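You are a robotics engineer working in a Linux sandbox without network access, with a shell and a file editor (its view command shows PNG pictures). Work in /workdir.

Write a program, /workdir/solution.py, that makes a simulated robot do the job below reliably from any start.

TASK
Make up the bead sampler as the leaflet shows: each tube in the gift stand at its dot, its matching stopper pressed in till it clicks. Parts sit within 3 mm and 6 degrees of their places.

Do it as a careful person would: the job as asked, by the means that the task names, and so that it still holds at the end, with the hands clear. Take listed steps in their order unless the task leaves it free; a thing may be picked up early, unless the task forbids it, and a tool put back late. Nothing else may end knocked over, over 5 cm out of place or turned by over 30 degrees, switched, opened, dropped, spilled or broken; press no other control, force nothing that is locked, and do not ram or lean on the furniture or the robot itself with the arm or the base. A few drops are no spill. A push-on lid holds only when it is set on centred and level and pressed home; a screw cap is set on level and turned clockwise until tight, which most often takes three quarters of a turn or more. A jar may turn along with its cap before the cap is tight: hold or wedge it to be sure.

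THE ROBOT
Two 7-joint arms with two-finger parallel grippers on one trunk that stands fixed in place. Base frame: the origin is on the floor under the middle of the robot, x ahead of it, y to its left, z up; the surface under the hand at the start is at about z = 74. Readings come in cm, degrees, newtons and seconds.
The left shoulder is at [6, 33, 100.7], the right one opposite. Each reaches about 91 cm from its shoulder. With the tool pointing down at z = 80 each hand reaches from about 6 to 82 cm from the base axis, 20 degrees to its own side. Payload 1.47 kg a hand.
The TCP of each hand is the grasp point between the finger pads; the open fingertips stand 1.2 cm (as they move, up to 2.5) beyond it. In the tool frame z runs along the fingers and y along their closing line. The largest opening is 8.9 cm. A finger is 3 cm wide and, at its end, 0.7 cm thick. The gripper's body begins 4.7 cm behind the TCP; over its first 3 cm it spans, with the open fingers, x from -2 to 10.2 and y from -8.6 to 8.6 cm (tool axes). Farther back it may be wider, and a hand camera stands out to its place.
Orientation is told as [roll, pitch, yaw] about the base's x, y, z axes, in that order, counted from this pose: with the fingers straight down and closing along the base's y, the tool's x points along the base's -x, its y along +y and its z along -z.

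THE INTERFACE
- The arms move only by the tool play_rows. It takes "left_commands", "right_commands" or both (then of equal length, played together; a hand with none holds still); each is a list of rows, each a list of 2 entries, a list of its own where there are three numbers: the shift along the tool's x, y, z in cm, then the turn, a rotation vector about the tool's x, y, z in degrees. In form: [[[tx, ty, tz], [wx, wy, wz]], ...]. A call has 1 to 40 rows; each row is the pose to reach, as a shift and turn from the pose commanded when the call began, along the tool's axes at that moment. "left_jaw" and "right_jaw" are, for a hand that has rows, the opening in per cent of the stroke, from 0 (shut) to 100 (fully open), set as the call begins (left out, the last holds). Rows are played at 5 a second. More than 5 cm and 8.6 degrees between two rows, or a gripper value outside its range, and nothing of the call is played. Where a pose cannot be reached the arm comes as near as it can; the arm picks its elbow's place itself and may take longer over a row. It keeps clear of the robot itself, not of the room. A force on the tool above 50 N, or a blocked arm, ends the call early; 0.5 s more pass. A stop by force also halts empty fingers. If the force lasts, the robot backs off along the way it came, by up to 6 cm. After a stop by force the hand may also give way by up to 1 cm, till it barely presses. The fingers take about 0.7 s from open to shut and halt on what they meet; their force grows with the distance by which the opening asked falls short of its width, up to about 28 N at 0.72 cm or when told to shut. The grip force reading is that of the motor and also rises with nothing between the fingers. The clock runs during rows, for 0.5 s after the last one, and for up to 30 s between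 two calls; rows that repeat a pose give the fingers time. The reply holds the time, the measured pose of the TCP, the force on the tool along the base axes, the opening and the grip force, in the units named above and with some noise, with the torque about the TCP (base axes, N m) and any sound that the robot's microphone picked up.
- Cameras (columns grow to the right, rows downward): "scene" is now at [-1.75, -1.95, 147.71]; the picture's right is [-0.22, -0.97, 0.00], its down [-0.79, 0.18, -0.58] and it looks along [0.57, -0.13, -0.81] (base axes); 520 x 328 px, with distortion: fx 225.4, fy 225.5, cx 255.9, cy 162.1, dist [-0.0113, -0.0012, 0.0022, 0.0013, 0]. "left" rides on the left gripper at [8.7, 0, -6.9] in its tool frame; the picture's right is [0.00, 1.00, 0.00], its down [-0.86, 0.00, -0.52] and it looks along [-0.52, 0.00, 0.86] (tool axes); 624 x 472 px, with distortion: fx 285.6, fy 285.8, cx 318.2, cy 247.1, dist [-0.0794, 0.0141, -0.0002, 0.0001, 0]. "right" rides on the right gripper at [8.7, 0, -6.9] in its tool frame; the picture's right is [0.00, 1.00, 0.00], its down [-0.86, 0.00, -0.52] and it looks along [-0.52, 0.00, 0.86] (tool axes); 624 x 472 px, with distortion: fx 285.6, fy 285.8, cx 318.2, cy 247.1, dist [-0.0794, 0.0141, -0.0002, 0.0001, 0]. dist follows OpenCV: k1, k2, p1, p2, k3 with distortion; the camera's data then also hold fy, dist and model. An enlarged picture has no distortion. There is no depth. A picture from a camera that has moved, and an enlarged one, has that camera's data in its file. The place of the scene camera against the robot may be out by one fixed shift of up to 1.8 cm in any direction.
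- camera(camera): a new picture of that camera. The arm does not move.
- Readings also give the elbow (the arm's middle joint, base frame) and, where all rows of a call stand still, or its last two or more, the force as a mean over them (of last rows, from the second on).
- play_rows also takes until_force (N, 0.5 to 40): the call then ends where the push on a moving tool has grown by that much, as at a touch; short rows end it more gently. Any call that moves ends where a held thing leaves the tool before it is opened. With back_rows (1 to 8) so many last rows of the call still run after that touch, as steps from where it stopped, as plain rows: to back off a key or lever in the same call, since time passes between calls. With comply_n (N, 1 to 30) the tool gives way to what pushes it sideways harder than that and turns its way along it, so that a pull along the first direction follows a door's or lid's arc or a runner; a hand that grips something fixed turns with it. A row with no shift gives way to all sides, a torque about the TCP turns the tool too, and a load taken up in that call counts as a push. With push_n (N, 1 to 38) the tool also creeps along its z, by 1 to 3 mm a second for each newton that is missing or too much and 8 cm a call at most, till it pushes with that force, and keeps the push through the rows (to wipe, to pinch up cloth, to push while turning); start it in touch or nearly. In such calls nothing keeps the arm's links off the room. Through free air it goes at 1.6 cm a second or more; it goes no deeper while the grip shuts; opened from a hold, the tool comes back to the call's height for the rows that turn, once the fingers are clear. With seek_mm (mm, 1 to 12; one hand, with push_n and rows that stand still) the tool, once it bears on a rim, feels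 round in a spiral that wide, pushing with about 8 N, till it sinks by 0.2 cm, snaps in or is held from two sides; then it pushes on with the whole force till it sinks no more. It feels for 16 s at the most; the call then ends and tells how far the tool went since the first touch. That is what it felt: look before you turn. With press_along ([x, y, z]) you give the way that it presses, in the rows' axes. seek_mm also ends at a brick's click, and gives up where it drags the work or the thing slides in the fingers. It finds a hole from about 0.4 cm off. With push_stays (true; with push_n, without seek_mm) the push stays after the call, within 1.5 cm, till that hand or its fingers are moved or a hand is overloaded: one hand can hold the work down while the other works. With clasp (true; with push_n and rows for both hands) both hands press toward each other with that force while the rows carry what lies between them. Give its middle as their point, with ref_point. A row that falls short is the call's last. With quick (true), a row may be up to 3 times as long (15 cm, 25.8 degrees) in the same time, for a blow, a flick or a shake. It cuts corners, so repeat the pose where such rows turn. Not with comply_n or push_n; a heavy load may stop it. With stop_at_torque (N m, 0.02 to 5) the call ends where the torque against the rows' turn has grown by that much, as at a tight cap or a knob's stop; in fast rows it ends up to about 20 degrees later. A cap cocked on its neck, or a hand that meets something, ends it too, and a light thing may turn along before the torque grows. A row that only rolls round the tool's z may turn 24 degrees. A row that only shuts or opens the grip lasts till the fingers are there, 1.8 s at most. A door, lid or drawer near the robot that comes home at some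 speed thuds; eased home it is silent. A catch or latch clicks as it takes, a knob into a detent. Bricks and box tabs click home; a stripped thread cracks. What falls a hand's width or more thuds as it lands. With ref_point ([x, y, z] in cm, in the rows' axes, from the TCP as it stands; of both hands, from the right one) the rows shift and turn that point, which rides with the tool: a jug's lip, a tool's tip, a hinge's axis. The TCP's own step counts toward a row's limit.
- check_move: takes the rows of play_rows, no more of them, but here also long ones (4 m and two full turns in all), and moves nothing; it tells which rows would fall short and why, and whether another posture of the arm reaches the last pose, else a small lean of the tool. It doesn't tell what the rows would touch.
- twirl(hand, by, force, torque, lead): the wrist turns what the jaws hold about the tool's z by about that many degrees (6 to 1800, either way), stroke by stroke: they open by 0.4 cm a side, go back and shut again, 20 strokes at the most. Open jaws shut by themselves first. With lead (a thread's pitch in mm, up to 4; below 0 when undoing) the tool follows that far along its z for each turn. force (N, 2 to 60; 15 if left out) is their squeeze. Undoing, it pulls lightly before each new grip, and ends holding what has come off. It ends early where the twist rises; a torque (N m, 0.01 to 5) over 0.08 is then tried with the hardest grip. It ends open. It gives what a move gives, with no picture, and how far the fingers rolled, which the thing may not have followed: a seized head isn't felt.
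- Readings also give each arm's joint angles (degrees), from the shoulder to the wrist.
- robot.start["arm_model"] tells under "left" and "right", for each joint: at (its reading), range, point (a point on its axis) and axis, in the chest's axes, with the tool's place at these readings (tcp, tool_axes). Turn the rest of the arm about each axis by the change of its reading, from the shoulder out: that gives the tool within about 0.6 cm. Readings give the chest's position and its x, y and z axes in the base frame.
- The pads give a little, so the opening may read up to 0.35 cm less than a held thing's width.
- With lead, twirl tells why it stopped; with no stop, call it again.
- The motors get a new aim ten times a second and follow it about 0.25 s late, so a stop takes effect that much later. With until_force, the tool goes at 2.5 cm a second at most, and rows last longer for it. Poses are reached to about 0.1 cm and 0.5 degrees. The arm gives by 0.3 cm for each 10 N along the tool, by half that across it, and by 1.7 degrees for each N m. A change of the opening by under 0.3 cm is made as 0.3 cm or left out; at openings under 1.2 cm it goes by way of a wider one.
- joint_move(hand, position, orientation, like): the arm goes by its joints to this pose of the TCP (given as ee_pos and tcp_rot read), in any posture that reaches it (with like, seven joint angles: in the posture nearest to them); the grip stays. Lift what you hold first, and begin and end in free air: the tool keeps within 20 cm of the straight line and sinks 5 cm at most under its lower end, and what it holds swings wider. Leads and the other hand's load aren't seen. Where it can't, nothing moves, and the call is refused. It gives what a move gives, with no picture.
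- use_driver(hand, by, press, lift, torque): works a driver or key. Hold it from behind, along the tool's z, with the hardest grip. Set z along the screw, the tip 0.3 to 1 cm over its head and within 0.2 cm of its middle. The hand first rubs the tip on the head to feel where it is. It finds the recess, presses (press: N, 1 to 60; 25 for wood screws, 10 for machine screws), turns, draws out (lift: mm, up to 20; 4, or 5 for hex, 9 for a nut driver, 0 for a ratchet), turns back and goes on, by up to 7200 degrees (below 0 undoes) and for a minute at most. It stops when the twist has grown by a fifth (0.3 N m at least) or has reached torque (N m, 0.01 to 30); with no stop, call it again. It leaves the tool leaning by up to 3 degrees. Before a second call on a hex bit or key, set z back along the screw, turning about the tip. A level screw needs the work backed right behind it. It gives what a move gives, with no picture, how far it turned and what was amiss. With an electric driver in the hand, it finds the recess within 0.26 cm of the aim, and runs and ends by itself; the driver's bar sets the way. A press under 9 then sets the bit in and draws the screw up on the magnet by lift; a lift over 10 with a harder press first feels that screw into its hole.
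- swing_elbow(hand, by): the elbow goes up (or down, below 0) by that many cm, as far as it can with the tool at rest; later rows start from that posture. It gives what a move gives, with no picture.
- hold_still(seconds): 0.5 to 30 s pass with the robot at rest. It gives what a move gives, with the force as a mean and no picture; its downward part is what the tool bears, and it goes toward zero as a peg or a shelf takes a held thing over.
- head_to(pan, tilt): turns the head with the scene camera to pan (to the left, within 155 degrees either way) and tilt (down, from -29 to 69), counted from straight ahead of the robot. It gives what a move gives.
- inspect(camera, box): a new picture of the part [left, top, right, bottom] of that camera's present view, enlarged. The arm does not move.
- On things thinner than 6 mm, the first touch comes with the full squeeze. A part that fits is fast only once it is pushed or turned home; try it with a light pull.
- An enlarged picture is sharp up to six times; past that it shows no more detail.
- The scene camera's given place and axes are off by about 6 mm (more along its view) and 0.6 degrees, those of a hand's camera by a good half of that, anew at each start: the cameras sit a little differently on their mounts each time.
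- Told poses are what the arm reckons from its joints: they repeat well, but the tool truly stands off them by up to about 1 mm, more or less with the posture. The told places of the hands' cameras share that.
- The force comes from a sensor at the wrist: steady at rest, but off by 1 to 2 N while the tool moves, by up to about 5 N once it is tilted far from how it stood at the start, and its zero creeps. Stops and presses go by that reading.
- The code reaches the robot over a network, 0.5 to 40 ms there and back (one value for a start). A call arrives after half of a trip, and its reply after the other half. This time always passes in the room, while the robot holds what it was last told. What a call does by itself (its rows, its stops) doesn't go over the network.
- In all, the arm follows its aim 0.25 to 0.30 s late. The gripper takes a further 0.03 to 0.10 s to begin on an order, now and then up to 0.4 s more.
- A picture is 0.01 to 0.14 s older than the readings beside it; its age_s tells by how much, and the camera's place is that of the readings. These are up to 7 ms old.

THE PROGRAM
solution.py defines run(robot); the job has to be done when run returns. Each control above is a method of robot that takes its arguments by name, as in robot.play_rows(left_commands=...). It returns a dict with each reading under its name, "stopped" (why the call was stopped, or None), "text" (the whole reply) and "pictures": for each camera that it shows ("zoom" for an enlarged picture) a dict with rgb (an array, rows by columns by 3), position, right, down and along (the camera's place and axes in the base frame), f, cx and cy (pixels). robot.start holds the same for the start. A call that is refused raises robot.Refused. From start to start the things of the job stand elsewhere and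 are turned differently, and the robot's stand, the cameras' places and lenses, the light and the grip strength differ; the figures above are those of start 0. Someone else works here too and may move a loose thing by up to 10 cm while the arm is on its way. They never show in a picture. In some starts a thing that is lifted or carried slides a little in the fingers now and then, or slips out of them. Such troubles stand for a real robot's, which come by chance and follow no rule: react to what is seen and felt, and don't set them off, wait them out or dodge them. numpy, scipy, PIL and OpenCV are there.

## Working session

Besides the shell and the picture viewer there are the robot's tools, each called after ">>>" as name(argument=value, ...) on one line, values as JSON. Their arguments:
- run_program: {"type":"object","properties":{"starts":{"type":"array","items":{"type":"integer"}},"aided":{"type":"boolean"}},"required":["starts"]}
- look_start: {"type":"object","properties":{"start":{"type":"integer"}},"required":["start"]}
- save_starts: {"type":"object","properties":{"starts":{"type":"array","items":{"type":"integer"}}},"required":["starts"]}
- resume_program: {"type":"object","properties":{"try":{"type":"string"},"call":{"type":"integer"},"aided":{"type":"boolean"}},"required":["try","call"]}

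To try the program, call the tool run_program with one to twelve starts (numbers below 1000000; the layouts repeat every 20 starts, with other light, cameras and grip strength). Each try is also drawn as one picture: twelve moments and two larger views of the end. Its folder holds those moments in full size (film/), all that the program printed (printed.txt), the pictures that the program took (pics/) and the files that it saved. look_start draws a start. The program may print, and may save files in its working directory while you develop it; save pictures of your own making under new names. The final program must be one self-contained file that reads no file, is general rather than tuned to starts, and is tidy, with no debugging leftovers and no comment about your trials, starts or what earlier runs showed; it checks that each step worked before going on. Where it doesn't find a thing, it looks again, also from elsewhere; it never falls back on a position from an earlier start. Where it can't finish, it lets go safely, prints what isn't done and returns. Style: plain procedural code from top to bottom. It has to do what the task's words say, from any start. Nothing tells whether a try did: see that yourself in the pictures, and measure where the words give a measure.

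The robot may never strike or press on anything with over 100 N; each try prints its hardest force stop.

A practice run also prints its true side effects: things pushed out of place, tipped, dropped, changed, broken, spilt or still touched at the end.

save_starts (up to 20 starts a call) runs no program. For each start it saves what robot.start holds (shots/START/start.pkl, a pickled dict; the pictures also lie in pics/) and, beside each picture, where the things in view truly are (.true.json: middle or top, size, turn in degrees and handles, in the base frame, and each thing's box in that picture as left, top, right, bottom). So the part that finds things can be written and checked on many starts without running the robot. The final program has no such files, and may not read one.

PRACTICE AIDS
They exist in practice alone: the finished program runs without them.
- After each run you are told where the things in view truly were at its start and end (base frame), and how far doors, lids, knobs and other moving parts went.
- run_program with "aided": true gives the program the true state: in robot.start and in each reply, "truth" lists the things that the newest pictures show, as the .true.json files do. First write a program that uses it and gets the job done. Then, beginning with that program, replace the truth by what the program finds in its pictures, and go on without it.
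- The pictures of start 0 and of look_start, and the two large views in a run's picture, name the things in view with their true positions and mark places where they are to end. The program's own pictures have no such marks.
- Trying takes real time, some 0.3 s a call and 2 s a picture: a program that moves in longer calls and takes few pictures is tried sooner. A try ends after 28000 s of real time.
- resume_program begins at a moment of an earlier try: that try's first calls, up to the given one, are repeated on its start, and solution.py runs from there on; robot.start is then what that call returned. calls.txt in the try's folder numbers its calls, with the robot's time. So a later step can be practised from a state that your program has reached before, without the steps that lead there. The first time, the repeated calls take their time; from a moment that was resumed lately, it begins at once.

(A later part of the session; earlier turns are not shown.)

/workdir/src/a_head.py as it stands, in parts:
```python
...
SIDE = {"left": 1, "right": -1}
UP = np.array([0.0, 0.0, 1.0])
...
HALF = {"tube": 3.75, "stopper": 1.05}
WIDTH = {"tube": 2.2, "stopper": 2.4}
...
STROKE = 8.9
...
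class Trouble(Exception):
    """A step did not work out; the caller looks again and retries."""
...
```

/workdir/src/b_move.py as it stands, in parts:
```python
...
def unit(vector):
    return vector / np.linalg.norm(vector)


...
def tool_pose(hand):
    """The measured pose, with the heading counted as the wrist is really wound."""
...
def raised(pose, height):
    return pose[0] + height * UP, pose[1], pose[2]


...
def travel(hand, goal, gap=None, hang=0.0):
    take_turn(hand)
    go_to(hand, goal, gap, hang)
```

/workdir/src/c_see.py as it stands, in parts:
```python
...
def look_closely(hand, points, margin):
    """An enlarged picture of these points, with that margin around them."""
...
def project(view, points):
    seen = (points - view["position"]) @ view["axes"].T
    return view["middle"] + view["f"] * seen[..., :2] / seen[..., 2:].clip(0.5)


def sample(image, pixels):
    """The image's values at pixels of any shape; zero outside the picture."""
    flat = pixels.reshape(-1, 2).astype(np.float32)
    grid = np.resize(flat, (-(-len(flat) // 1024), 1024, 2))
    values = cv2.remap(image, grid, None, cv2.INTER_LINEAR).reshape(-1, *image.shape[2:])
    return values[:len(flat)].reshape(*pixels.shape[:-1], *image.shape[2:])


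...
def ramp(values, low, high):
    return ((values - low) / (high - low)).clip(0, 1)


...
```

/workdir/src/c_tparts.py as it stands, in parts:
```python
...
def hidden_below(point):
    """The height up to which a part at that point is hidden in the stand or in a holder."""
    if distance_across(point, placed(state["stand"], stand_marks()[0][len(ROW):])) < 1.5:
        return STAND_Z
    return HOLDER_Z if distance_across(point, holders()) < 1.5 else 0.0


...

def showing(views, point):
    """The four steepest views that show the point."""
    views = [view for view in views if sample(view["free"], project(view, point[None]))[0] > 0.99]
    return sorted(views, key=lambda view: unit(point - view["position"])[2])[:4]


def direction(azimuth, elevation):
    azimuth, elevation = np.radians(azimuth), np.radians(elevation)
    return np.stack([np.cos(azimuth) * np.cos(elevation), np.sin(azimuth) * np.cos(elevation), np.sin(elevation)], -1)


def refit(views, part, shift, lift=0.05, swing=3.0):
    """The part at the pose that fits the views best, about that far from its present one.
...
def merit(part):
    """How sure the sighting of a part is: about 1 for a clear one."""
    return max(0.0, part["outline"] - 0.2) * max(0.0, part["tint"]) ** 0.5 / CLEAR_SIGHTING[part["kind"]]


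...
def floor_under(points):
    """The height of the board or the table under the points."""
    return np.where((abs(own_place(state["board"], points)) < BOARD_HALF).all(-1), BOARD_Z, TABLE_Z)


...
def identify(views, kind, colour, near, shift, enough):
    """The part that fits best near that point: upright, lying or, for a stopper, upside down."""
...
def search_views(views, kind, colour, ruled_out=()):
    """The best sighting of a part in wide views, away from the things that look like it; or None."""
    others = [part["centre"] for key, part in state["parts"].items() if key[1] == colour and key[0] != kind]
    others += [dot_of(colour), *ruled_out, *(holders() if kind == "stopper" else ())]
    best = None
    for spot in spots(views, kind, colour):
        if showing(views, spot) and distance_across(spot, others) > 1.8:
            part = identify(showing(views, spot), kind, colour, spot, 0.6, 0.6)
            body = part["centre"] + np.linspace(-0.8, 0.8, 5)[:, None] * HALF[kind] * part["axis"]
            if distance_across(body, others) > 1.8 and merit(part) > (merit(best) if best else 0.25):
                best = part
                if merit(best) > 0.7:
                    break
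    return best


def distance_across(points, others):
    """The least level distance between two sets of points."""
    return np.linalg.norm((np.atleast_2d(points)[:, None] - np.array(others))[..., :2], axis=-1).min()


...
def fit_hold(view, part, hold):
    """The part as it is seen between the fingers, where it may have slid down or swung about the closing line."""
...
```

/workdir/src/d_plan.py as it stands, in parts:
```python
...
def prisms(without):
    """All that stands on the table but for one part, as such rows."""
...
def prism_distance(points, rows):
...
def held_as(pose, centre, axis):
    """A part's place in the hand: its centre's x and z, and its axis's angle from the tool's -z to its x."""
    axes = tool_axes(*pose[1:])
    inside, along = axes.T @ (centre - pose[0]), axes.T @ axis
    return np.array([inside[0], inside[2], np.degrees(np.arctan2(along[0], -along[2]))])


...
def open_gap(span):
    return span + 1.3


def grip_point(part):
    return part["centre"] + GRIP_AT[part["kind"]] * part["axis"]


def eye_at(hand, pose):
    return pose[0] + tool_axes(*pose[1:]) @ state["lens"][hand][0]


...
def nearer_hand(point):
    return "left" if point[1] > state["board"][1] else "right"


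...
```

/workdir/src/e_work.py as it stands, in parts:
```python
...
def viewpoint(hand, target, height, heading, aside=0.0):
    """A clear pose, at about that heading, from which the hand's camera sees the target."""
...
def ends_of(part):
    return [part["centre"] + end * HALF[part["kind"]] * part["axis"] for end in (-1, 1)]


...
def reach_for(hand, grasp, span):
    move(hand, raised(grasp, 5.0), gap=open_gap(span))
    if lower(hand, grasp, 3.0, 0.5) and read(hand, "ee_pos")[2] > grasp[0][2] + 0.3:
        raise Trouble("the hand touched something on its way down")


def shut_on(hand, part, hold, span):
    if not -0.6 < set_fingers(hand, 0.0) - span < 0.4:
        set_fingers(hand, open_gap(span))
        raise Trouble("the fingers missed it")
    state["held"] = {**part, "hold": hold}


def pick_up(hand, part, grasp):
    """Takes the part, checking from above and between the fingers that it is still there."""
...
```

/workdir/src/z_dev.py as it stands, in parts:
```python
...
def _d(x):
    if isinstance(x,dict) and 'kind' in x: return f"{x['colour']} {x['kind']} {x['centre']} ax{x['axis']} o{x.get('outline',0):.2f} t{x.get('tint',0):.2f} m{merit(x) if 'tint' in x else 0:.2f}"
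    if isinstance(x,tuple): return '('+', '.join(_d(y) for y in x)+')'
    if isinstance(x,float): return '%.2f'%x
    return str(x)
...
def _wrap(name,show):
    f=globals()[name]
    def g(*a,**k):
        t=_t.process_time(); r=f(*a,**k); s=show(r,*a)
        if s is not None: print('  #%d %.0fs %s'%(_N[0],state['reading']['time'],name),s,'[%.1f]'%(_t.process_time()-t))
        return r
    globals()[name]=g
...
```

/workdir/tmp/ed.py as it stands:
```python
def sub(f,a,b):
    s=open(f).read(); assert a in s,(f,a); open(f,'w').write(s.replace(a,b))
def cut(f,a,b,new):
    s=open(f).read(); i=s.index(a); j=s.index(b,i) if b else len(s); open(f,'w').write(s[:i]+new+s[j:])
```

```bash
cd /workdir; cat src/d_plan.py
```

```text
# ---------------------------------------------------------------- planning

def box_points(xs, ys, zs, pitch):
    sides = [np.linspace(a, b, int(abs(b - a) / pitch) + 2) for a, b in (xs, ys, zs)]
    return np.stack(np.meshgrid(*sides), -1).reshape(-1, 3)


def hand_points(gap):
    """Points on the fingers, and on the rest of the hand and wrist, in the tool frame."""
    inner = gap / 2
    pad = np.vstack([box_points((-1.5, 1.5), (inner, inner + 0.7), (-1.5, 2.5), 0.75),
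                     box_points((-0.8, 0.8), (inner + 1.35, inner + 1.35), (-1.5, 1.6), 0.8)])
    rest = [box_points((-1.3, 1.3), (inner + out, inner + out), (back, back), 0.9)
            for out, back in ((0.7, -1.6), (1.7, -1.8), (2.8, -2.8), (4.0, -3.5), (5.2, -4.2))]
    rest += [box_points((-2.1, 2.1), (0, 5.3), (-4.7, -4.7), 1.1),
             box_points((-3.0, 3.0), (0, 5.3), (-12, -8), 2.0),
             box_points((-5.7, -5.7), (0, 1.5), (-12.5, -8.4), 1.5),
             box_points((7.3, 9.5), (0, 1.5), (-7.4, -6.2), 1.2),
             box_points((11.0, 11.0), (0, 1.5), (-10, -8.2), 1.5),
             box_points((-5.0, 5.0), (0, 5.0), (-30, -17), 5.0)]
    return [np.vstack([half, half * (1, -1, 1)]) for half in (pad - retreat(gap - 1.3) * UP, np.vstack(rest))]


def fixtures():
    """The holders and the stand, as rows of x, y, yaw, half length, half width, rounding, top."""
    stand = state["stand"]
    rows = [(*holder[:2], state["board"][2], 2.0, 2.0, 0, HOLDER_Z) for holder in holders()]
    return rows + [(*stand, 3.9, 11.5, 0, DOT_Z), (*placed(stand, (HOLE_X, 0, 0))[:2], stand[2], 2.0, 11.5, 0, STAND_Z)]


def prisms(without):
    """All that stands on the table but for one part, as such rows."""
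    rows = fixtures()
    for key, part in state["parts"].items():
        if key != without:
            half, radius, axis = HALF[part["kind"]], WIDTH[part["kind"]] / 2, part["axis"]
            level = np.hypot(axis[0], axis[1])
            rows.append((*part["centre"][:2], np.degrees(np.arctan2(axis[1], axis[0])), half * level, 0, radius,
                         part["centre"][2] + half * abs(axis[2]) + radius * level))
    return np.array(rows)


def prism_distance(points, rows):
    offset = points[:, None, :2] - rows[:, :2]
    cos, sin = np.cos(np.radians(rows[:, 2])), np.sin(np.radians(rows[:, 2]))
    along = abs(offset[..., 0] * cos + offset[..., 1] * sin) - rows[:, 3]
    across = abs(offset[..., 1] * cos - offset[..., 0] * sin) - rows[:, 4]
    beside = np.hypot(along.clip(0), across.clip(0)) + np.maximum(along, across).clip(None, 0) - rows[:, 5]
    above = points[:, None, 2] - rows[:, 6]
    return (np.hypot(beside.clip(0), above.clip(0)) + np.maximum(beside, above).clip(None, 0)).min()


def clearance(pose, points, rows):
    """How far the hand stays from all things; the fingertips may come close to table and board."""
    axes = tool_axes(*pose[1:])
    fingers, rest = (pose[0] + cloud @ axes.T for cloud in points)
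    every = np.vstack([fingers, rest])
    floors = np.array([(*state["board"], *BOARD_HALF, 0, BOARD_Z), (0, 0, 0, 500, 500, 0, TABLE_Z)])
    own, height = own_place(state["leaflet"], every), every[:, 2] - TABLE_Z
    leaflet = np.max([LEAFLET_SLOPE * height - own[:, 0], abs(own[:, 1]) - LEAFLET_HALF, height - LEAFLET_HEIGHT], 0)
    wall = WALL_ASIDE + every[:, 1] - state["board"][1]
    return min(prism_distance(every, rows), 6 * prism_distance(fingers, floors),
               prism_distance(rest, floors) - 0.3, leaflet.min() - 1.0, wall.min())


def arm_posture(hand, pose):
    """The arm's stretch and the angles of its three wrist joints at a pose, with the elbow up."""
    axes = tool_axes(*pose[1:])
    flange = pose[0] - FLANGE_BACK * axes[:, 2] - shoulder(hand)
    wrist = flange
    for _ in range(3):
        stretch = np.linalg.norm(wrist)
        cos = np.clip((stretch ** 2 + FOREARM ** 2 - UPPER_ARM ** 2) / (2 * stretch * FOREARM), -1, 1)
        azimuth, dip = np.degrees([np.arctan2(wrist[1], wrist[0]), np.arcsin(wrist[2] / stretch) - np.arccos(cos)])
        forearm, under = direction(azimuth + np.zeros(2), dip - FOREARM_KINK - np.array([0, 90])) @ axes
        wrist = flange - WRIST_OFFSET * axes[:, :2] @ unit(forearm[:2])
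    roll = np.arccos(np.clip(under[2] / np.hypot(*forearm[:2]), -1, 1))
    return np.linalg.norm(wrist), *np.degrees([roll, np.arccos(forearm[2]), abs(np.arctan2(forearm[1], forearm[0]))])


def strain(hand, pose):
    """0 for an easy pose, more towards the limits of the arm and towards a straight wrist; None if beyond."""
    stretch, roll, bend, twist = arm_posture(hand, pose)
    wound = abs(SIDE[hand] * (pose[1] - bearing(hand, pose[0])) - 180)
    if not 15 < stretch < 63.3 or roll > 105 or not 14 < bend < 125 or twist > 160 or wound > 170:
        return None
    return max(0.0, stretch - 59) / 4 + max(0.0, twist - 130) / 30 + max(0.0, 22 - bend) / 8 + max(0.0, roll - 75) / 30


def alike(pose, other):
    return int(np.linalg.norm(pose[0] - other[0]) < 2.5 and np.hypot(pose[1] - other[1], pose[2] - other[2]) < 25)


def pose_cost(hand, pose, points, rows):
    """What speaks against working at this pose; None if it will not do."""
    strains = [strain(hand, pose), strain(hand, raised(pose, max(0.0, CLEAR_Z + 6 - pose[0][2])))]
    room = -1 if None in strains else clearance(pose, points, rows)
    if room < 0.25:
        return None
    return max(strains) + 4 * max(0.0, 1.1 - room) + sum(alike(pose, failed) for failed in state["failed"])


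def headings(hand, step=15):
    return SIDE[hand] * np.arange(-30.0, 331.0, step)


def held_as(pose, centre, axis):
    """A part's place in the hand: its centre's x and z, and its axis's angle from the tool's -z to its x."""
    axes = tool_axes(*pose[1:])
    inside, along = axes.T @ (centre - pose[0]), axes.T @ axis
    return np.array([inside[0], inside[2], np.degrees(np.arctan2(along[0], -along[2]))])


def pose_for(hold, centre, heading, tip=0.0):
    """The tool pose that puts a held part's centre there, its axis tipped that far from upright."""
    lean = hold[2] - tip
    return centre - tool_axes(heading, lean) @ (hold[0], 0.0, hold[1]), heading, lean


def open_gap(span):
    return span + 1.3


def grip_point(part):
    return part["centre"] + GRIP_AT[part["kind"]] * part["axis"]


def eye_at(hand, pose):
    return pose[0] + tool_axes(*pose[1:]) @ state["lens"][hand][0]


def grasps(hand, part, lean):
    """The clear grasps of a part at one lean, as (cost, pose), the best first."""
    kind, axis = part["kind"], part["axis"]
    options = headings(hand)
    if abs(axis[2]) < 0.995:
        options = np.degrees(np.arctan2(axis[1], axis[0])) + np.arange(-540.0, 541.0, 180.0)
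    points, rows = hand_points(open_gap(WIDTH[kind])), prisms((kind, part["colour"]))
    found = []
    for heading in options:
        for across, depth, extra in PAD_SPOTS[kind]:
            pose = grip_point(part) - tool_axes(heading, lean) @ (across, 0.0, depth), heading, lean
            if strain(hand, pose) is None:
                break
            cost = pose_cost(hand, pose, points, rows)
            if cost is not None:
                hidden = prism_distance(np.linspace(eye_at(hand, pose), grip_point(part), 12), rows) < 0.8
                found.append((cost + extra + hidden + abs(SIDE[hand] * heading - 80) / 600, pose))
                if cost < 0.3:
                    break
    return sorted(found, key=lambda option: option[0])


def placings(hand, part, hold, centre, tip=0.0):
    """The clear poses that put a held part at the centre, as (cost, pose), the best first."""
    points, rows = hand_points(WIDTH[part["kind"]] + 0.9), prisms((part["kind"], part["colour"]))
    if part["kind"] == "stopper":
        rows = rows[(np.linalg.norm(rows[:, :2] - centre[:2], axis=1) > 0.6) | (rows[:, 6] < MOUTH_Z - 1)]
    found = []
    for heading in headings(hand):
        pose = pose_for(hold, centre, heading, tip)
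        cost = pose_cost(hand, pose, points, rows)
        if cost is not None:
            found.append((cost + abs(SIDE[hand] * heading - 90) / 300, pose))
    return sorted(found, key=lambda option: option[0])


def seat_of(part):
    """Where the part's centre has to end."""
    return placed(state["stand"], (HOLE_X, ROW[state["order"].index(part["colour"])], SEAT_Z[part["kind"]]))


def hang_of(part):
    return 0.0 if not part else 7.5 if part["kind"] == "tube" else 4.0


def nearer_hand(point):
    return "left" if point[1] > state["board"][1] else "right"


def first_that_works(plans, part):
    """The cheapest (cost, hand, grasp, placing) whose whole way the robot can follow.

    Plans that resemble one which it can't follow move down the list."""
    for _ in range(min(30, len(plans))):
        (_, hand, grasp, placing), *plans = sorted(plans, key=lambda plan: plan[0])
        take_turn(hand)
        if can_follow(hand, route(hand, tool_pose(hand), grasp) + route(hand, grasp, placing, hang_of(part))):
            return hand, grasp, placing
        plans = [(cost + 0.4 * (plan[0] == hand) * (alike(plan[1], grasp) + alike(plan[2], placing)), *plan)
                 for cost, *plan in plans]
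    return None


def plan_to_seat(part):
    """A hand, a grasp and a placing that bring the part straight to its seat, or None."""
    plans = []
    for lean in sorted(LEANS, key=abs):
        for hand in SIDE:
            extra = abs(lean) / 12 + (hand != nearer_hand(part["centre"]))
            if plans and extra > min(plan[0] for plan in plans) + 1.5:
                continue
            for grasp_cost, grasp in grasps(hand, part, lean)[:3]:
                hold = held_as(grasp, part["centre"], part["axis"])
                if LEANS[0] - 1 < hold[2] < LEANS[-1] + 1:
                    for cost, placing in placings(hand, part, hold, seat_of(part))[:8]:
                        plans.append((extra + grasp_cost + cost + abs(hold[2]) / 12 + seen_end_on(part, hold)
                                      + abs(placing[1] - grasp[1]) / 300, hand, grasp, placing))
    return first_that_works(plans, part)


def free_places(hand):
    """Spots on the board with room all round, those in front of the stand on this hand's side first."""
    grid = placed(state["board"], box_points((-10.5, 10.5), (-29, 29), (BOARD_Z, BOARD_Z), 3.0)[::2])
    rows, handy = prisms(None), placed(state["board"], (-6.0, SIDE[hand] * 15.0, BOARD_Z))
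    room = np.array([min(6.0, prism_distance(spot[None], rows)) for spot in grid])
    order = np.argsort(np.linalg.norm(grid - handy, axis=1) - 6 * room)
    return [grid[k] for k in order if room[k] > 3.0][:8]


def resting(part, spot, tip):
    """The centre of a part that touches the spot, its axis tipped that far from upright."""
    cos, sin = np.cos(np.radians(tip)), abs(np.sin(np.radians(tip)))
    return spot + UP * max(radius * sin - height * cos for height, radius, *_ in RIMS[part["kind"]])


def set_downs(hand, part, hold, tips):
    """Clear poses that set a held part down on the board at one of these tips, as (cost, pose), the best first."""
    found = []
    for spot in free_places(hand):
        for tip in tips:
            tip += 360 * round((hold[2] - tip) / 360)
            for drop in (0.0, 0.25, 0.5) if LEANS[0] - 4 < hold[2] - tip < LEANS[-1] + 4 else ():
                options = placings(hand, part, hold, resting(part, spot, tip) + drop * UP, tip)
                found += [(cost + 3 * drop + abs(pose[2]) / 40, pose) for cost, pose in options[:2]]
                if options:
                    break
        if len(found) >= 4:
            break
    return sorted(found, key=lambda option: option[0])


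def plan_to_turn(part):
    """A hand, a grasp and a placing that leave the part handier: stood up or else laid down; or None."""
    for tips in [(TOPPLING, -TOPPLING)] if part["axis"][2] < -0.7 else [(0.0,), (90.0, -90.0)]:
        for hand in sorted(SIDE, key=lambda hand: hand != nearer_hand(part["centre"])):
            plans = []
            for lean in LEANS:
                for grasp_cost, grasp in grasps(hand, part, lean)[:1]:
                    hold = held_as(grasp, part["centre"], part["axis"])
                    plans += [(grasp_cost + cost + abs(lean) / 40, hand, grasp, placing)
                              for cost, placing in set_downs(hand, part, hold, tips)[:2]]
            plan = first_that_works(plans, part)
            if plan:
                return plan
    return None


def plan_by_ends(part):
    """A hand, a grasp and a placing that take a lying part by its two ends to a free spot, or None."""
    kind, axis = part["kind"], part["axis"]
    span = 2 * HALF[kind]
    points, rows = hand_points(open_gap(span)), prisms((kind, part["colour"]))
    plans = []
    for hand in SIDE if abs(axis[2]) < 0.5 else ():
        shifts = [spot + WIDTH[kind] / 2 * UP - part["centre"] for spot in free_places(hand)]
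        along = np.degrees(np.arctan2(axis[1], axis[0])) + np.arange(-450.0, 451.0, 180.0)
        for heading, lean, (across, depth, extra) in itertools.product(along, LEANS[::2], PAD_SPOTS["stopper"]):
            grasp = part["centre"] - tool_axes(heading, lean) @ (across, 0.0, depth - retreat(span)), heading, lean
            grasp_cost = pose_cost(hand, grasp, points, rows)
            for shift in shifts if grasp_cost is not None else ():
                placing = grasp[0] + shift, heading, lean
                cost = pose_cost(hand, placing, points, rows)
                if cost is not None:
                    plans.append((grasp_cost + cost + extra + abs(lean) / 20, hand, grasp, placing))
                    break
    return first_that_works(plans, part)
```

```bash
cd /workdir; cat src/e_work.py
```

```text
# ---------------------------------------------------------------- finding things

def viewpoint(hand, target, height, heading, aside=0.0):
    """A clear pose, at about that heading, from which the hand's camera sees the target."""
    points, rows = hand_points(STROKE), prisms(None)
    inward = np.r_[unit((shoulder(hand) - target)[:2]), 0.3]
    for back in range(0, 40, 2):
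        for lean in (0.0, 10.0, 20.0, 30.0):
            for turned in sorted(headings(hand), key=lambda option: abs(option - heading))[:9]:
                position = np.r_[target[:2], height] + back * inward + turn("z", turned) @ (-2.0, aside, 0.0)
                effort = strain(hand, (position, turned, lean))
                if effort is not None and effort < 0.8 and clearance((position, turned, lean), points, rows) > 1.0:
                    return position, turned, lean
    raise Trouble(f"the {hand} hand has no place to look from")


def look_over(hand, looks):
    """Wide views from high over the hand's half of the table."""
    views = []
    for ahead, aside, heading in looks:
        target = placed(state["board"], (ahead, SIDE[hand] * aside, 0))
        travel(hand, viewpoint(hand, target, 101.0, SIDE[hand] * heading), gap=STROKE)
        views.append(look(hand))
    return views


def find_workplace():
    """Finds the board and the leaflet with the head's camera."""
    for pan, tilt in ((None, None), (0, 55), (-20, 55), (20, 55), (0, 45)):
        if pan is not None:
            call("head_to", pan=pan, tilt=tilt)
        view = look("scene")
        board, clearness = find_board([view], (55.0, 0.0, 0.0), (9.0, 9.0, 6.0))
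        if clearness > 0.25:
            state["board"] = state["stand"] = board
            state["leaflet"], _ = find_leaflet(view, board)
            return
    raise Trouble("the board is not to be seen")


def survey(hand):
    """Looks over the hand's half of the board and round the stand, and checks its camera on the way."""
    views = look_over(hand, SURVEY)
    take_white(views, state["board"])
    find_stand(views)
    position = np.r_[state["stand"][:2], 94.0]
    for _ in range(25):
        effort = strain(hand, (position, SIDE[hand] * 90.0, 0.0))
        if effort is None or effort > 0.5:
            position[:2] += unit((shoulder(hand) - position)[:2])
    for heading in (170.0, 90.0, 10.0):
        travel(hand, (position, SIDE[hand] * heading, 0.0))
        views.append(look(hand))
    calibrate(hand, views[-3:])
    for view in views:
        view["position"], view["axes"] = mount_corrected(*view["told"], state["mount"][hand])
    return views


def find_everything():
    """Finds the board, the stand and the parts; it looks again where that fails."""
    for last in (False, False, True):
        try:
            for hand in SIDE:
                park(hand)
            find_workplace()
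            views = survey("left") + survey("right")
            break
        except Trouble as trouble:
            if last:
                raise
            print(f"Looking again: {trouble}.")
    state["board"], _ = find_board(views, state["board"], (1.5, 1.5, 1.0))
    for kind in ("stopper", "tube"):
        for colour in COLOURS:
            note(kind, colour, search_views(views, kind, colour))


def note(kind, colour, part):
    """Keeps where a part is, or that this is not known."""
    state["parts"].pop((kind, colour), None)
    if part:
        state["parts"][kind, colour] = part


def at_seat(kind, colour):
    part = {"kind": kind, "colour": colour, "axis": UP}
    return {**part, "centre": seat_of(part)}


def look_at_stand(hand):
    """Finds the stand anew, and the parts in it with it; gives the views."""
    views = []
    for looks in (((-4, 0, 15), (-4, 7, 45)), ((-8, -10, 20), (-8, 16, 30)), ((2, 0, 15), (-14, 0, 15))):
        for ahead, aside, heading in looks:
            target = state["stand"] + (ahead, SIDE[hand] * aside, 0)
            travel(hand, viewpoint(hand, target, 99.0, SIDE[hand] * heading), hang=hang_of(state["held"]))
            views.append(look(hand))
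        try:
            find_stand(views[-4:])
        except Trouble:
            continue
        for key in state["done"]:
            note(*key, at_seat(*key))
        return views
    raise Trouble("the gift stand is not to be seen")


def look_into(part):
    """Takes two close views of a part's last known place; gives the part as it is seen there, or None."""
    hand, centre = nearer_hand(part["centre"]), part["centre"]
    views = []
    for aside in (6.0, -6.0):
        travel(hand, viewpoint(hand, centre, 91.0, SIDE[hand] * 60.0, aside), gap=STROKE)
        views.append(look_closely(hand, centre, HALF[part["kind"]] + 2.2))
    seen = refit(views, part, 0.4, 0.3, 8.0)
    if merit(seen) < 0.95 and not is_at_seat(seen):
        seen = max(seen, identify(views, part["kind"], part["colour"], centre, 0.8, 9.0), key=merit)
    seen = refit(views, seen, 0.08, 0.08, 3.0)
    return seen if merit(seen) > 0.6 else None


def is_at_seat(part):
    return np.linalg.norm(part["centre"] - seat_of(part)) < 0.7 and part["axis"][2] > 0.95


def wide_views(around):
    """Ever wider searches: round that point, then over the board, then over the table."""
    if around is not None:
        hand = nearer_hand(around)
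        views = []
        for aside, heading in ((7.0, 30.0), (-7.0, 30.0), (0.0, 120.0)):
            travel(hand, viewpoint(hand, around, 100.0, SIDE[hand] * heading, aside), gap=STROKE)
            views.append(look(hand))
        yield views
    for looks in (SURVEY, WIDER_SURVEY):
        for hand in sorted(SIDE, key=lambda hand: hand != state["busy"]):
            yield look_over(hand, looks)


def hunt(kind, colour, around, ruled_out):
    """Searches for a part and checks each sighting from close by; gives the part or None."""
    for views in wide_views(around):
        for _ in range(3):
            guess = search_views(views, kind, colour, ruled_out)
            if not guess:
                break
            part = attempt(look_into, guess)
            if part:
                return part
            ruled_out = [*ruled_out, guess["centre"]]
    return None


def locate(kind, colour, setbacks):
    """The part as two close views show it.

    It is searched for if it is not where it was, or if what was taken for it has brought three setbacks there."""
    last = state["parts"].get((kind, colour))
    doubted = [place for place in setbacks if sum(distance_across(place, [other]) < 1.5 for other in setbacks) >= 3]
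    in_doubt = last and doubted and distance_across(last["centre"], doubted) < 1.5
    part = last and not in_doubt and attempt(look_into, last)
    if not part:
        note(kind, colour, None)
        part = hunt(kind, colour, last and last["centre"], doubted) or in_doubt and attempt(look_into, last)
    note(kind, colour, part)
    return part


# ---------------------------------------------------------------- handling the parts

def ends_of(part):
    return [part["centre"] + end * HALF[part["kind"]] * part["axis"] for end in (-1, 1)]


def holds(hand):
    return read(hand, "finger_gap") > 1.0


def in_hand(hand):
    """The held part where it is expected to be now."""
    position, axes = tool_frame(hand)
    hold = state["held"]["hold"]
    return {**state["held"], "centre": position + axes @ (hold[0], 0.0, hold[1]), "axis": axes @ held_axis(hold[2])}


def reach_for(hand, grasp, span):
    move(hand, raised(grasp, 5.0), gap=open_gap(span))
    if lower(hand, grasp, 3.0, 0.5) and read(hand, "ee_pos")[2] > grasp[0][2] + 0.3:
        raise Trouble("the hand touched something on its way down")


def shut_on(hand, part, hold, span):
    if not -0.6 < set_fingers(hand, 0.0) - span < 0.4:
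        set_fingers(hand, open_gap(span))
        raise Trouble("the fingers missed it")
    state["held"] = {**part, "hold": hold}


def pick_up(hand, part, grasp):
    """Takes the part, checking from above and between the fingers that it is still there."""
    width = WIDTH[part["kind"]]
    travel(hand, raised(grasp, 6.0), gap=open_gap(width) + 1.0)
    seen = refit([look_closely(hand, ends_of(part), 2.4)], part, 0.2, 0.02, 1.0)
    shift = seen["centre"] - part["centre"]
    if merit(seen) < 0.5 or np.linalg.norm(shift) > 0.6:
        raise Trouble("it is no longer where it was")
    reach_for(hand, (grasp[0] + shift, *grasp[1:]), width)
    hold = held_as(tool_pose(hand), seen["centre"], seen["axis"])
    between_fingers = fit_hold(look_closely(hand, ends_of(seen), 2.0), part, hold)
    if (between_fingers["outline"] < 0.5 and between_fingers["tint"] < 0.1
            or distance_across(grip_point(between_fingers), [grip_point(seen)]) > 0.6):
        raise Trouble("it is not between the fingers")
    shut_on(hand, part, hold, width)


def pick_up_by_ends(hand, part, grasp):
    travel(hand, raised(grasp, 6.0), gap=open_gap(2 * HALF[part["kind"]]))
    reach_for(hand, grasp, 2 * HALF[part["kind"]])
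    shut_on(hand, part, held_as(grasp, part["centre"], UP), 2 * HALF[part["kind"]])


def check_hold(hand, view):
    """Notes where the view shows the held part in the hand, and gives it as seen."""
    seen = fit_hold(view, state["held"], state["held"]["hold"])
    if not holds(hand) or seen["outline"] < 0.5:
        raise Trouble("it is not in the fingers as it was")
    state["held"]["hold"] = held_as(tool_pose(hand), seen["centre"], seen["axis"])
    return seen


def pose_to_aim_from(hand, placing, opening):
    """A pose over the placing from which the camera sees the opening past the held part."""
    part, hold = state["held"], state["held"]["hold"]
    centre = opening.copy()
    centre[2] = MOUTH_Z + HALF[part["kind"]] + (1.6 if part["kind"] == "tube" else 3.1)
    for turned, tip in ((0, 0), (0, -10), (0, -20), (0, 15), (20, 0), (-20, 0), (40, 0), (-40, 0)):
        position, heading, lean = pose_for(hold, centre, placing[1] + turned, tip)
        axes, towards_camera = tool_axes(heading, lean), -direction(heading, 0.0)
        eye = eye_at(hand, (position, heading, lean))
        rims = centre + np.outer((-1, 1), HALF[part["kind"]] * axes @ held_axis(hold[2]))
        rims += WIDTH[part["kind"]] / 2 * towards_camera
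        shadows = eye + (rims - eye) * (opening[2] - eye[2]) / (rims[:, 2:] - eye[2])
        shift = max(0.0, 1.6 + ((shadows - opening) @ towards_camera).max())
        pose = position - shift * towards_camera, heading, lean
        if strain(hand, pose) is not None:
            return pose
    raise Trouble("the hand cannot reach a place to aim from")


def see_opening(view, part, stand_is_fresh):
    """Where the part's centre has to go, as the view shows its hole or its tube; or None."""
    seat = seat_of(part)
    if part["kind"] == "stopper":
        tube = refit([view], at_seat("tube", part["colour"]), 0.25, 0.01)
        found = tube["centre"] if tube["outline"] > 0.45 and (stand_is_fresh or tube["tint"] > 0.08) else None
    else:
        tints = [sample(colour_map(view, "stopper", colour), project(view, dot_of(colour) + 0.3 * circle(8)[0])).mean()
                 for colour in COLOURS]
        found = fit_hole(view, np.r_[seat[:2], STAND_Z]) if stand_is_fresh or max(tints) > 0.3 else None
    if found is None or distance_across(found, [seat]) > 0.9:
        return None
    return np.r_[found[:2], seat[2]]


def take_aim(hand, placing):
    """The pose that seats the held part, from one picture that shows both the part and its opening."""
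    part = state["held"]
    for stand_is_fresh in (False, True):
        if stand_is_fresh:
            look_at_stand(hand)
            options = placings(hand, part, part["hold"], seat_of(part))
            placing = next((pose for _, pose in options[:6] if can_follow(hand, [raised(pose, 9.0), pose])), placing)
        opening = np.r_[seat_of(part)[:2], STAND_Z if part["kind"] == "tube" else MOUTH_Z]
        travel(hand, pose_to_aim_from(hand, placing, opening), hang=hang_of(part))
        view = look_closely(hand, ends_of(in_hand(hand)) + list(opening + 2.5 * circle(4)[0]), 1.6)
        check_hold(hand, view)
        seat = see_opening(view, part, stand_is_fresh)
        if seat is not None:
            return pose_for(part["hold"], seat, placing[1])
    raise Trouble("its opening is not to be seen")


def feed_in(hand, placing):
    """Lowers the held part into its opening; where it lands on the rim, the hand aims again."""
    depth = STAND_Z - HOLE_FLOOR_Z if state["held"]["kind"] == "tube" else 0.9
    for length, azimuth in NUDGES:
        placing = take_aim(hand, placing)
        goal = placing[0] + length * direction(azimuth, 0.0), placing[1], placing[2]
        move(hand, raised(goal, read(hand, "ee_pos")[2] - goal[0][2]), raised(goal, depth + 1.0))
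        move(hand, raised(goal, depth + 0.4))
        unloaded = read(hand, "wrist_force")
        touched = lower(hand, raised(goal, -0.45), 3.0)
        if not holds(hand):
            raise Trouble("it slipped out")
        if touched and read(hand, "ee_pos")[2] - goal[0][2] < 0.6 * depth:
            return unloaded
        move(hand, raised(tool_pose(hand), depth + 1.5))
    raise Trouble("it does not go into its opening")


def press(hand, force, unloaded):
    """Presses straight down and tells whether the stopper clicked.

    The arm springs sideways as the load comes off, so that is done in steps that keep the hand over the tube."""
    start, axes = tool_frame(hand)
    reply = play(hand, STILL * 8, push_n=float(np.clip(force + unloaded[2], 5, 38)), comply_n=1,
                 press_along=(axes.T @ -UP).tolist())
    for _ in range(9):
        load = read(hand, "wrist_force") - unloaded
        if load[2] < 2.5:
            break
        shift = (start - read(hand, "ee_pos") + 0.04 * load).clip(-0.5, 0.5)
        shift[2] = min(load[2], max(4.0, load[2] / 2.5)) / 16
        play(hand, [[(axes.T @ shift).tolist(), [0, 0, 0]]] * 2)
    return "snap" in reply["text"]


def let_go(hand):
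    """Opens the fingers a little and lifts them off the part."""
    part, state["held"] = in_hand(hand), None
    note(part["kind"], part["colour"], part)
    set_fingers(hand, read(hand, "finger_gap") + 0.95)
    move(hand, raised(tool_pose(hand), 6.0))


def seat_part(hand, placing):
    """Puts the held part into its seat and looks whether it sits there."""
    key = state["held"]["kind"], state["held"]["colour"]
    unloaded = feed_in(hand, placing)
    clicked = key[0] == "stopper" and press(hand, 23.0, unloaded)
    let_go(hand)
    if clicked:
        state["clicked"].add(key)
    part = at_seat(*key)
    note(*key, part)
    seen = refit([look_closely(hand, ends_of(part), 2.4)], part, 0.2, 0.05)
    if seen["outline"] < 0.5 or not is_at_seat(seen):
        raise Trouble("it is not seen in its seat")
    if clicked or key[0] == "tube":
        state["done"].add(key)


def press_with_fingertips(part):
    """Presses a stopper that sits loose in its tube with the shut fingers."""
    key, top = (part["kind"], part["colour"]), part["centre"] + HALF["stopper"] * UP
    points, rows = hand_points(0.0), prisms(key)
    options = []
    for hand in SIDE:
        for lean in (0.0, 10.0, 20.0, 30.0):
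            for heading in headings(hand):
                pose = top - tool_axes(heading, lean) @ (-1.2 * (lean > 0), 0.0, 2.45), heading, lean
                cost = pose_cost(hand, pose, points, rows)
                if cost is not None:
                    options.append((cost + lean / 8 + (hand != state["busy"]) + abs(abs(heading) - 90) / 300, hand, pose, pose))
    plan = first_that_works(options, None)
    if not plan:
        raise Trouble("no hand has a clear way to press it")
    hand, pose, _ = plan
    travel(hand, raised(pose, 4.0), gap=0.0)
    move(hand, raised(pose, 1.0))
    unloaded = read(hand, "wrist_force")
    clicked = lower(hand, raised(pose, -0.8), 3.0) and press(hand, 31.0, unloaded)
    move(hand, raised(tool_pose(hand), 5.0))
    if not clicked:
        raise Trouble("it did not click")
    state["clicked"].add(key)


def set_down(hand, placing, by_sight=True):
    """Lowers the held part till it touches, and lets go of it; by feel alone if it is not seen as expected."""
    part = state["held"]
    tip = part["hold"][2] - placing[2]
    centre = placing[0] + tool_axes(*placing[1:]) @ (part["hold"][0], 0.0, part["hold"][1])
    travel(hand, raised(placing, 4.0), hang=hang_of(part))
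    if by_sight and attempt(check_hold, hand, look_closely(hand, ends_of(in_hand(hand)), 2.0)):
        placing = pose_for(part["hold"], centre, placing[1], tip)
        move(hand, raised(placing, 1.2))
    lower(hand, raised(placing, -1.5), 2.5)
    let_go(hand)


def recover():
    """After trouble: notes a part that was lost, takes the hand clear, and sets down a part that it holds."""
    hand, part = state["busy"], state["held"]
    if hand is None:
        return
    if part and not holds(hand):
        lost, state["held"] = in_hand(hand), None
        if distance_across(lost["centre"], [seat_of(part)]) < 2.0:
            lost = at_seat(part["kind"], part["colour"])
        else:
            lost["centre"][2] = floor_under(lost["centre"]) + HALF[part["kind"]]
        note(part["kind"], part["colour"], lost)
    attempt(lift, hand, CLEAR_Z + max(3.0, hang_of(state["held"])))
    park(hand)
    if state["held"]:
        for tips in ((0.0,), (90.0, -90.0, 180.0)):
            for _, placing in set_downs(hand, part, part["hold"], tips):
                if can_follow(hand, route(hand, tool_pose(hand), placing, hang_of(part))):
                    set_down(hand, placing)
                    return
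        raise Trouble("there is no place to set it down")


def advance(part, poses):
    """Takes the part to its seat, or else a step towards that; poses gets the grasp and the placing."""
    plan = plan_to_seat(part)
    if plan:
        hand, *poses[:] = plan
        pick_up(hand, part, poses[0])
        seat_part(hand, poses[1])
        return
    plan = plan_to_turn(part)
    if plan:
        hand, *poses[:] = plan
        pick_up(hand, part, poses[0])
        set_down(hand, poses[1])
        return
    plan = plan_by_ends(part)
    if not plan:
        raise Trouble("no hand has a clear way to it")
    hand, *poses[:] = plan
    pick_up_by_ends(hand, part, poses[0])
    set_down(hand, poses[1], by_sight=False)


def work_on(kind, colour):
    """Brings one part to its seat, by as many steps and attempts as that takes."""
    key, setbacks = (kind, colour), []
    for _ in range(10):
        part, poses = None, []
        try:
            if state["held"]:
                recover()
            part = locate(kind, colour, setbacks)
            if not part:
                print(f"The {colour} {kind} is not to be found.")
                return
            if is_at_seat(part):
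                if kind == "stopper" and key not in state["clicked"]:
                    press_with_fingertips(part)
                state["done"].add(key)
            else:
                state["clicked"].discard(key)
                advance(part, poses)
            if key in state["done"]:
                return
        except Trouble as trouble:
            print(f"The {colour} {kind}: {trouble}.")
            setbacks += [part["centre"]] if part and not state["held"] else []
            state["failed"] += poses if state["held"] and holds(state["busy"]) else poses[:1]
            attempt(recover)


def check_work():
    """Looks at the stand; a stopper that is not seen on its tube counts as not done."""
    views = look_at_stand(state["busy"] or "right")
    for colour in COLOURS:
        key = "stopper", colour
        if key in state["done"]:
            part = at_seat(*key)
            seen = refit(showing(views, part["centre"]) or views, part, 0.2, 0.1)
            if merit(seen) < 0.4 or not is_at_seat(seen):
                print(f"The {colour} stopper is not seen in its place.")
                state["done"].discard(key)


def missing(kind):
    return [colour for colour in state["order"] if (kind, colour) not in state["done"]]


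def run(robot):
    state.update(robot=robot, reading=robot.start, busy=None, held=None, order=COLOURS, parts={}, failed=[],
                 done=set(), clicked=set(), white={}, lens={}, mount={name: np.zeros(6) for name in ("scene", *SIDE)})
    for hand in SIDE:
        position, axes = tool_frame(hand)
        picture = robot.start["pictures"][hand]
        state["lens"][hand] = (axes.T @ (picture["position"] - position),
                               np.array([picture[name] for name in ("right", "down", "along")]) @ axes)
    try:
        find_everything()
        for _ in range(2):
            for colour in reversed(missing("tube")):
                work_on("tube", colour)
        for _ in range(3):
            colours = [colour for colour in missing("stopper") if colour not in missing("tube")]
            for colour in colours:
                work_on("stopper", colour)
            if colours:
                check_work()
    except Trouble as trouble:
        print(f"Giving up: {trouble}.")
    if state["held"]:
        attempt(recover)
    if state["busy"]:
        attempt(park, state["busy"])
    undone = [f"{colour} {kind}" for kind in HALF for colour in missing(kind)]
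    print("Not done: " + ", ".join(undone) + "." if undone else "The bead sampler is made up.")
```

```bash
cd /workdir; cat tmp/ed.py tmp/mkres.py tmp/weak.py tmp/sum.sh src/z_dev.py
```

```text
def sub(f,a,b):
    s=open(f).read(); assert a in s,(f,a); open(f,'w').write(s.replace(a,b))
def cut(f,a,b,new):
    s=open(f).read(); i=s.index(a); j=s.index(b,i) if b else len(s); open(f,'w').write(s[:i]+new+s[j:])
# mkres.py run call 'code' -> solution.py that resumes with the state logged at/before that call
import sys,pickle,base64,zlib,json,subprocess,numpy as np
run,n,code=sys.argv[1],int(sys.argv[2]),sys.argv[3]
L=pickle.load(open(f'/workdir/runs/{run}/log.pkl','rb'))
before=[l for l in L if l['n']<=n]; after=[l for l in L if l['n']>n]
l=after[0] if len(sys.argv)>4 and after else before[-1]
st=l['state']; print('state of',l['n'],st['busy'],st['held'] and st['held']['colour'],len(st['done']))
s0=pickle.load(open(f"/workdir/shots/{int(run.split('start')[1].split('_')[0])%20}/start.pkl",'rb'))
pics={h:{**{k:v for k,v in json.load(open(f'/workdir/runs/{run}/pics/000_{h}.json')).items() if k in('f','cx','cy')},'rgb':np.zeros(s0['pictures'][h]['rgb'].shape,np.uint8)} for h in('left','right')}
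blob=base64.b64encode(zlib.compress(pickle.dumps((st,s0['arm_model'],pics)))).decode()
open('/workdir/tmp/res.py','w').write(f'''
import base64,zlib
def _run(robot):
    st,am,pics=_p.loads(zlib.decompress(base64.b64decode("{blob}")))
    state.update(st); state.update(robot=robot,reading=dict(robot.start)); robot.start['arm_model']=am; robot.start['pictures']=pics; _N[0]={n}
'''+''.join('    '+x+'\n' for x in code.split('\n')))
subprocess.run('sh /workdir/build.sh tmp/res.py',shell=True)
_press=press; _K=[0]
def press(hand,force,unloaded):
    if force<25:
        _K[0]+=1
        if _K[0] in (1,3,5): force=7.0
    return _press(hand,force,unloaded)
cd /workdir; for d in runs/$1_*; do echo "== $d rim:$(grep -c 'lower True.* [23]\.[0-9 ]*\] F' $d/printed.txt) $(grep -h 'play_' $d/joints.txt | awk -F'[][]' '{split($4,j," "); split($6,e," "); h=($0~/left/)?"L":"R"; a=j[3]<0?-j[3]:j[3]; if(a>m[h]){m[h]=a}; y=e[2]<0?-e[2]:e[2]; if(y>Y[h])Y[h]=y} END{print "j3/elbow L",m["L"],Y["L"],"R",m["R"],Y["R"]}') refuted:$(grep check $d/joints.txt | grep -vc 'every row')"; grep -v '^ *$' $d/printed.txt | grep -v '^ \|^cpu\|is made up' | sed 's/; the commanded.*//; s/the \(left\|right\) hand stopped: stopped in //' | cut -c1-150 | uniq -c | head -12; done


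# ---- DEV
import time as _t, pickle as _p, traceback as _tb
np.set_printoptions(precision=2, suppress=True, linewidth=200)
_N=[0]; _LOG=[]; _J=[]
def _d(x):
    if isinstance(x,dict) and 'kind' in x: return f"{x['colour']} {x['kind']} {x['centre']} ax{x['axis']} o{x.get('outline',0):.2f} t{x.get('tint',0):.2f} m{merit(x) if 'tint' in x else 0:.2f}"
    if isinstance(x,tuple): return '('+', '.join(_d(y) for y in x)+')'
    if isinstance(x,float): return '%.2f'%x
    return str(x)
_call=call
def call(name,**a):
    r=_call(name,**a); _N[0]+=1
    h='left' if 'left_commands' in a or a.get('hand')=='left' else 'right'
    if name in('play_rows','joint_move','swing_elbow'): _J.append('#%d %s %s n%d %s j%s e%s F%s g%.2f'%(_N[0],name[:5],h,len(a.get(h+'_commands',[])),_d(tool_pose(h)),np.round(read(h,'joint angles')),np.round(read(h,'elbow')),read(h,'wrist_force'),read(h,'finger_gap')))
    if name=='check_move': _J.append('#%d check %s'%(_N[0],r['text'][:300].replace('\n',' ')))
    if r.get('stopped') and 'until_force' not in a: print('      #%d stop'%_N[0],name,r['stopped'])
    if 'heard' in r.get('text','') : print('      #%d'%_N[0],r['text'][r['text'].index('heard'):][:60].replace('\n',' '))
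    return r
_mv=make_view
def make_view(camera,picture):
    v=_mv(camera,picture); v['n']=_N[0]
    _LOG.append(dict(n=_N[0],hand=camera,frame=v.get('tool'),gap=float(read(camera,'finger_gap')) if camera in SIDE else 0,by=[f.name for f in _tb.extract_stack()[-5:-1]],
        state={k:_p.loads(_p.dumps(state[k])) for k in state if k not in('robot','reading')}))
    return v
def _wrap(name,show):
    f=globals()[name]
    def g(*a,**k):
        t=_t.process_time(); r=f(*a,**k); s=show(r,*a)
        if s is not None: print('  #%d %.0fs %s'%(_N[0],state['reading']['time'],name),s,'[%.1f]'%(_t.process_time()-t))
        return r
    globals()[name]=g
import sys as _s
_wrap('find_workplace',lambda r:(state['board'],state['leaflet']))
_wrap('find_stand',lambda r,v:(state['stand'],''.join(c[0] for c in state['order'])))
_wrap('calibrate',lambda r,h,v:(state['mount'][h],state['stand']))
_wrap('search_views',lambda r,*a:_d(r))
_wrap('look_into',lambda r,*a:_d(r))
_wrap('refit',lambda r,*a:_s._getframe(3).f_code.co_name+' '+_d(r) if _s._getframe(3).f_code.co_name in('pick_up','see_opening','seat_part','check_work') else None)
_wrap('fit_hold',lambda r,v,p,h:f"{h} -> {held_as(tool_pose(v['camera']),r['centre'],r['axis'])} y{(r['centre']-v['tool'][0])@v['tool'][1][:,1]:.2f} o{r['outline']:.2f}")
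_wrap('see_opening',lambda r,v,p,f:_d(None if r is None else r-seat_of(p)))
_wrap('plan_to_seat',lambda r,p:_d(r))
_wrap('plan_to_turn',lambda r,p:_d(r))
_wrap('plan_by_ends',lambda r,p:_d(r))
_wrap('lower',lambda r,h,g,*a:f"{r} {read(h,'ee_pos')-g[0]} F{read(h,'wrist_force')}")
_wrap('press',lambda r,h,*a:f"{r} {read(h,'ee_pos')} F{read(h,'wrist_force')}")
_A=[]
def _rec(name):
    f=globals()[name]
    def g(v,*a):
        r=f(v,*a); _A.append((name,_s._getframe(1).f_code.co_name,[x['n'] for x in v] if isinstance(v,list) else v['n'],a,r)); return r
    globals()[name]=g
for _n in('refit','fit_hold','fit_hole'): _rec(_n)
import resource as _res
_run=run
def run(robot):
    try: _run(robot)
    except Exception: print(_tb.format_exc()); raise
    finally: _p.dump(_LOG,open('log.pkl','wb')); _p.dump(_A,open('fits.pkl','wb')); open('joints.txt','w').write('\n'.join(_J))
    print('cpu %.0f mem %d'%(_t.process_time(),_res.getrusage(0).ru_maxrss/1000)); print(' '*3000)
_move=move
def move(hand,*goals,**k):
    a=tool_pose(hand); j=read(hand,'joint angles')
    try: return _move(hand,*goals,**k)
    except Trouble:
        print('      #%d MOVE'%_N[0],_d(a),j,'->',[_d(g) for g in goals],'got',_d(tool_pose(hand)),read(hand,'tcp_rot'),read(hand,'joint angles'),read(hand,'elbow'),state['reading'].get('text','')[:200].split('time')[0]); raise
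```

```bash
cd /workdir; cp -r src tmp/src_029; cat > tmp/e1.py <<'EOF'
from ed import *
f='/workdir/src/c_tparts.py'
cut(f,'def showing(views, point):','def direction(','''def ends_of(part):
    return [part["centre"] + end * HALF[part["kind"]] * part["axis"] for end in (-1, 1)]


def hidden_share(eye, part):
    """How much of the part lies behind other things, as seen from the eye."""
    rows, steps = prisms((part["kind"], part["colour"])), np.linspace(1.2, 12.0, 22)[:, None]
    points = [point for point in np.linspace(*ends_of(part), 4) if point[2] > hidden_below(point) + 0.5]
    return np.mean([ramp(prism_distance(point + steps * unit(eye - point), rows), 0.8, -0.4) for point in points] or [1.0])


def showing(views, part):
    """The four steepest views among those that have the freest sight of the part."""
    views = [view for view in views if sample(view["free"], project(view, part["centre"][None]))[0] > 0.99]
    shares = [hidden_share(view["position"], part) for view in views]
    views = [view for view, share in zip(views, shares) if share < min(shares) + 0.3]
    return sorted(views, key=lambda view: unit(part["centre"] - view["position"])[2])[:4]


''')
sub(f,'''        if showing(views, spot) and distance_across(spot, others) > 1.8:
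            part = identify(showing(views, spot), kind, colour, spot, 0.6, 0.6)
''','''        probe = {"kind": kind, "colour": colour, "centre": np.r_[spot[:2], floor_under(spot) + HALF[kind]], "axis": UP}
        if showing(views, probe) and distance_across(spot, others) > 1.8:
            part = identify(showing(views, probe), kind, colour, spot, 0.6, 0.6)
''')
f='/workdir/src/e_work.py'
sub(f,'''def ends_of(part):
    return [part["centre"] + end * HALF[part["kind"]] * part["axis"] for end in (-1, 1)]


''','')
sub(f,'showing(views, part["centre"]) or views','showing(views, part) or views')
cut(f,'def look_into(part):','    seen = refit(views, part, 0.4','''def close_viewpoints(hand, part):
    """Two poses side by side from which little of the part is hidden; steep ones where it lies in a corner."""
    options = []
    for ahead, aside in ((0.0, 6.0), (6.0, 4.5)):
        for heading in SIDE[hand] * np.array([60.0, 15.0, 105.0, 150.0, 195.0, 240.0]):
            target = part["centre"] + ahead * direction(heading, 0.0)
            poses = [viewpoint(hand, target, 91.0, heading, side * aside) for side in (1, -1)]
            hidden = sum(hidden_share(eye_at(hand, pose), part) for pose in poses)
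            if hidden < 0.2:
                return poses
            options.append((hidden + 0.03 * len(options), poses))
    return min(options, key=lambda option: option[0])[1]


def look_into(part):
    """Takes two close views of a part's last known place; gives the part as it is seen there, or None."""
    hand, centre = nearer_hand(part["centre"]), part["centre"]
    views = []
    for pose in close_viewpoints(hand, part):
        travel(hand, pose, gap=STROKE)
        views.append(look_closely(hand, centre, HALF[part["kind"]] + 2.2))
''')
sub(f,'((7.0, 30.0), (-7.0, 30.0), (0.0, 120.0))','((7.0, 30.0), (-7.0, 30.0), (0.0, 120.0), (0.0, 210.0))')
cut(f,'def pick_up(hand, part, grasp):','def pick_up_by_ends','''def pick_up(hand, part, grasp):
    """Takes the part; from above and between the fingers it checks that it is still there, unless it is hidden."""
    width = WIDTH[part["kind"]]
    travel(hand, raised(grasp, 6.0), gap=open_gap(width) + 1.0)
    view = look_closely(hand, ends_of(part), 2.4)
    seen = refit([view], part, 0.2, 0.02, 1.0) if hidden_share(view["position"], part) < 0.4 else part
    shift = seen["centre"] - part["centre"]
    if merit(seen) < 0.5 or np.linalg.norm(shift) > 0.6:
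        raise Trouble("it is no longer where it was")
    reach_for(hand, (grasp[0] + shift, *grasp[1:]), width)
    hold = held_as(tool_pose(hand), seen["centre"], seen["axis"])
    view = look_closely(hand, ends_of(seen), 2.0)
    if hidden_share(view["position"], seen) < 0.4:
        near = fit_hold(view, part, hold)
        if near["outline"] < 0.5 and near["tint"] < 0.1 or distance_across(grip_point(near), [grip_point(seen)]) > 0.6:
            raise Trouble("it is not between the fingers")
    shut_on(hand, part, hold, width)


''')
sub('/workdir/src/d_plan.py','''                hidden = prism_distance(np.linspace(eye_at(hand, pose), grip_point(part), 12), rows) < 0.8
''','''                hidden = 2 * hidden_share(eye_at(hand, pose), part)
''')
sub('/workdir/src/z_dev.py',"_wrap('plan_to_seat'","_wrap('close_viewpoints',lambda r,h,p:_d(tuple(r))+str([round(hidden_share(eye_at(h,q),p),2) for q in r]))\n_wrap('plan_to_seat'")
EOF
cd tmp && python3 e1.py && cd .. && python3 tmp/mkres.py 028_start145 175 'work_on("stopper","orange")' after
```

```text
state of 177 right None 6
```

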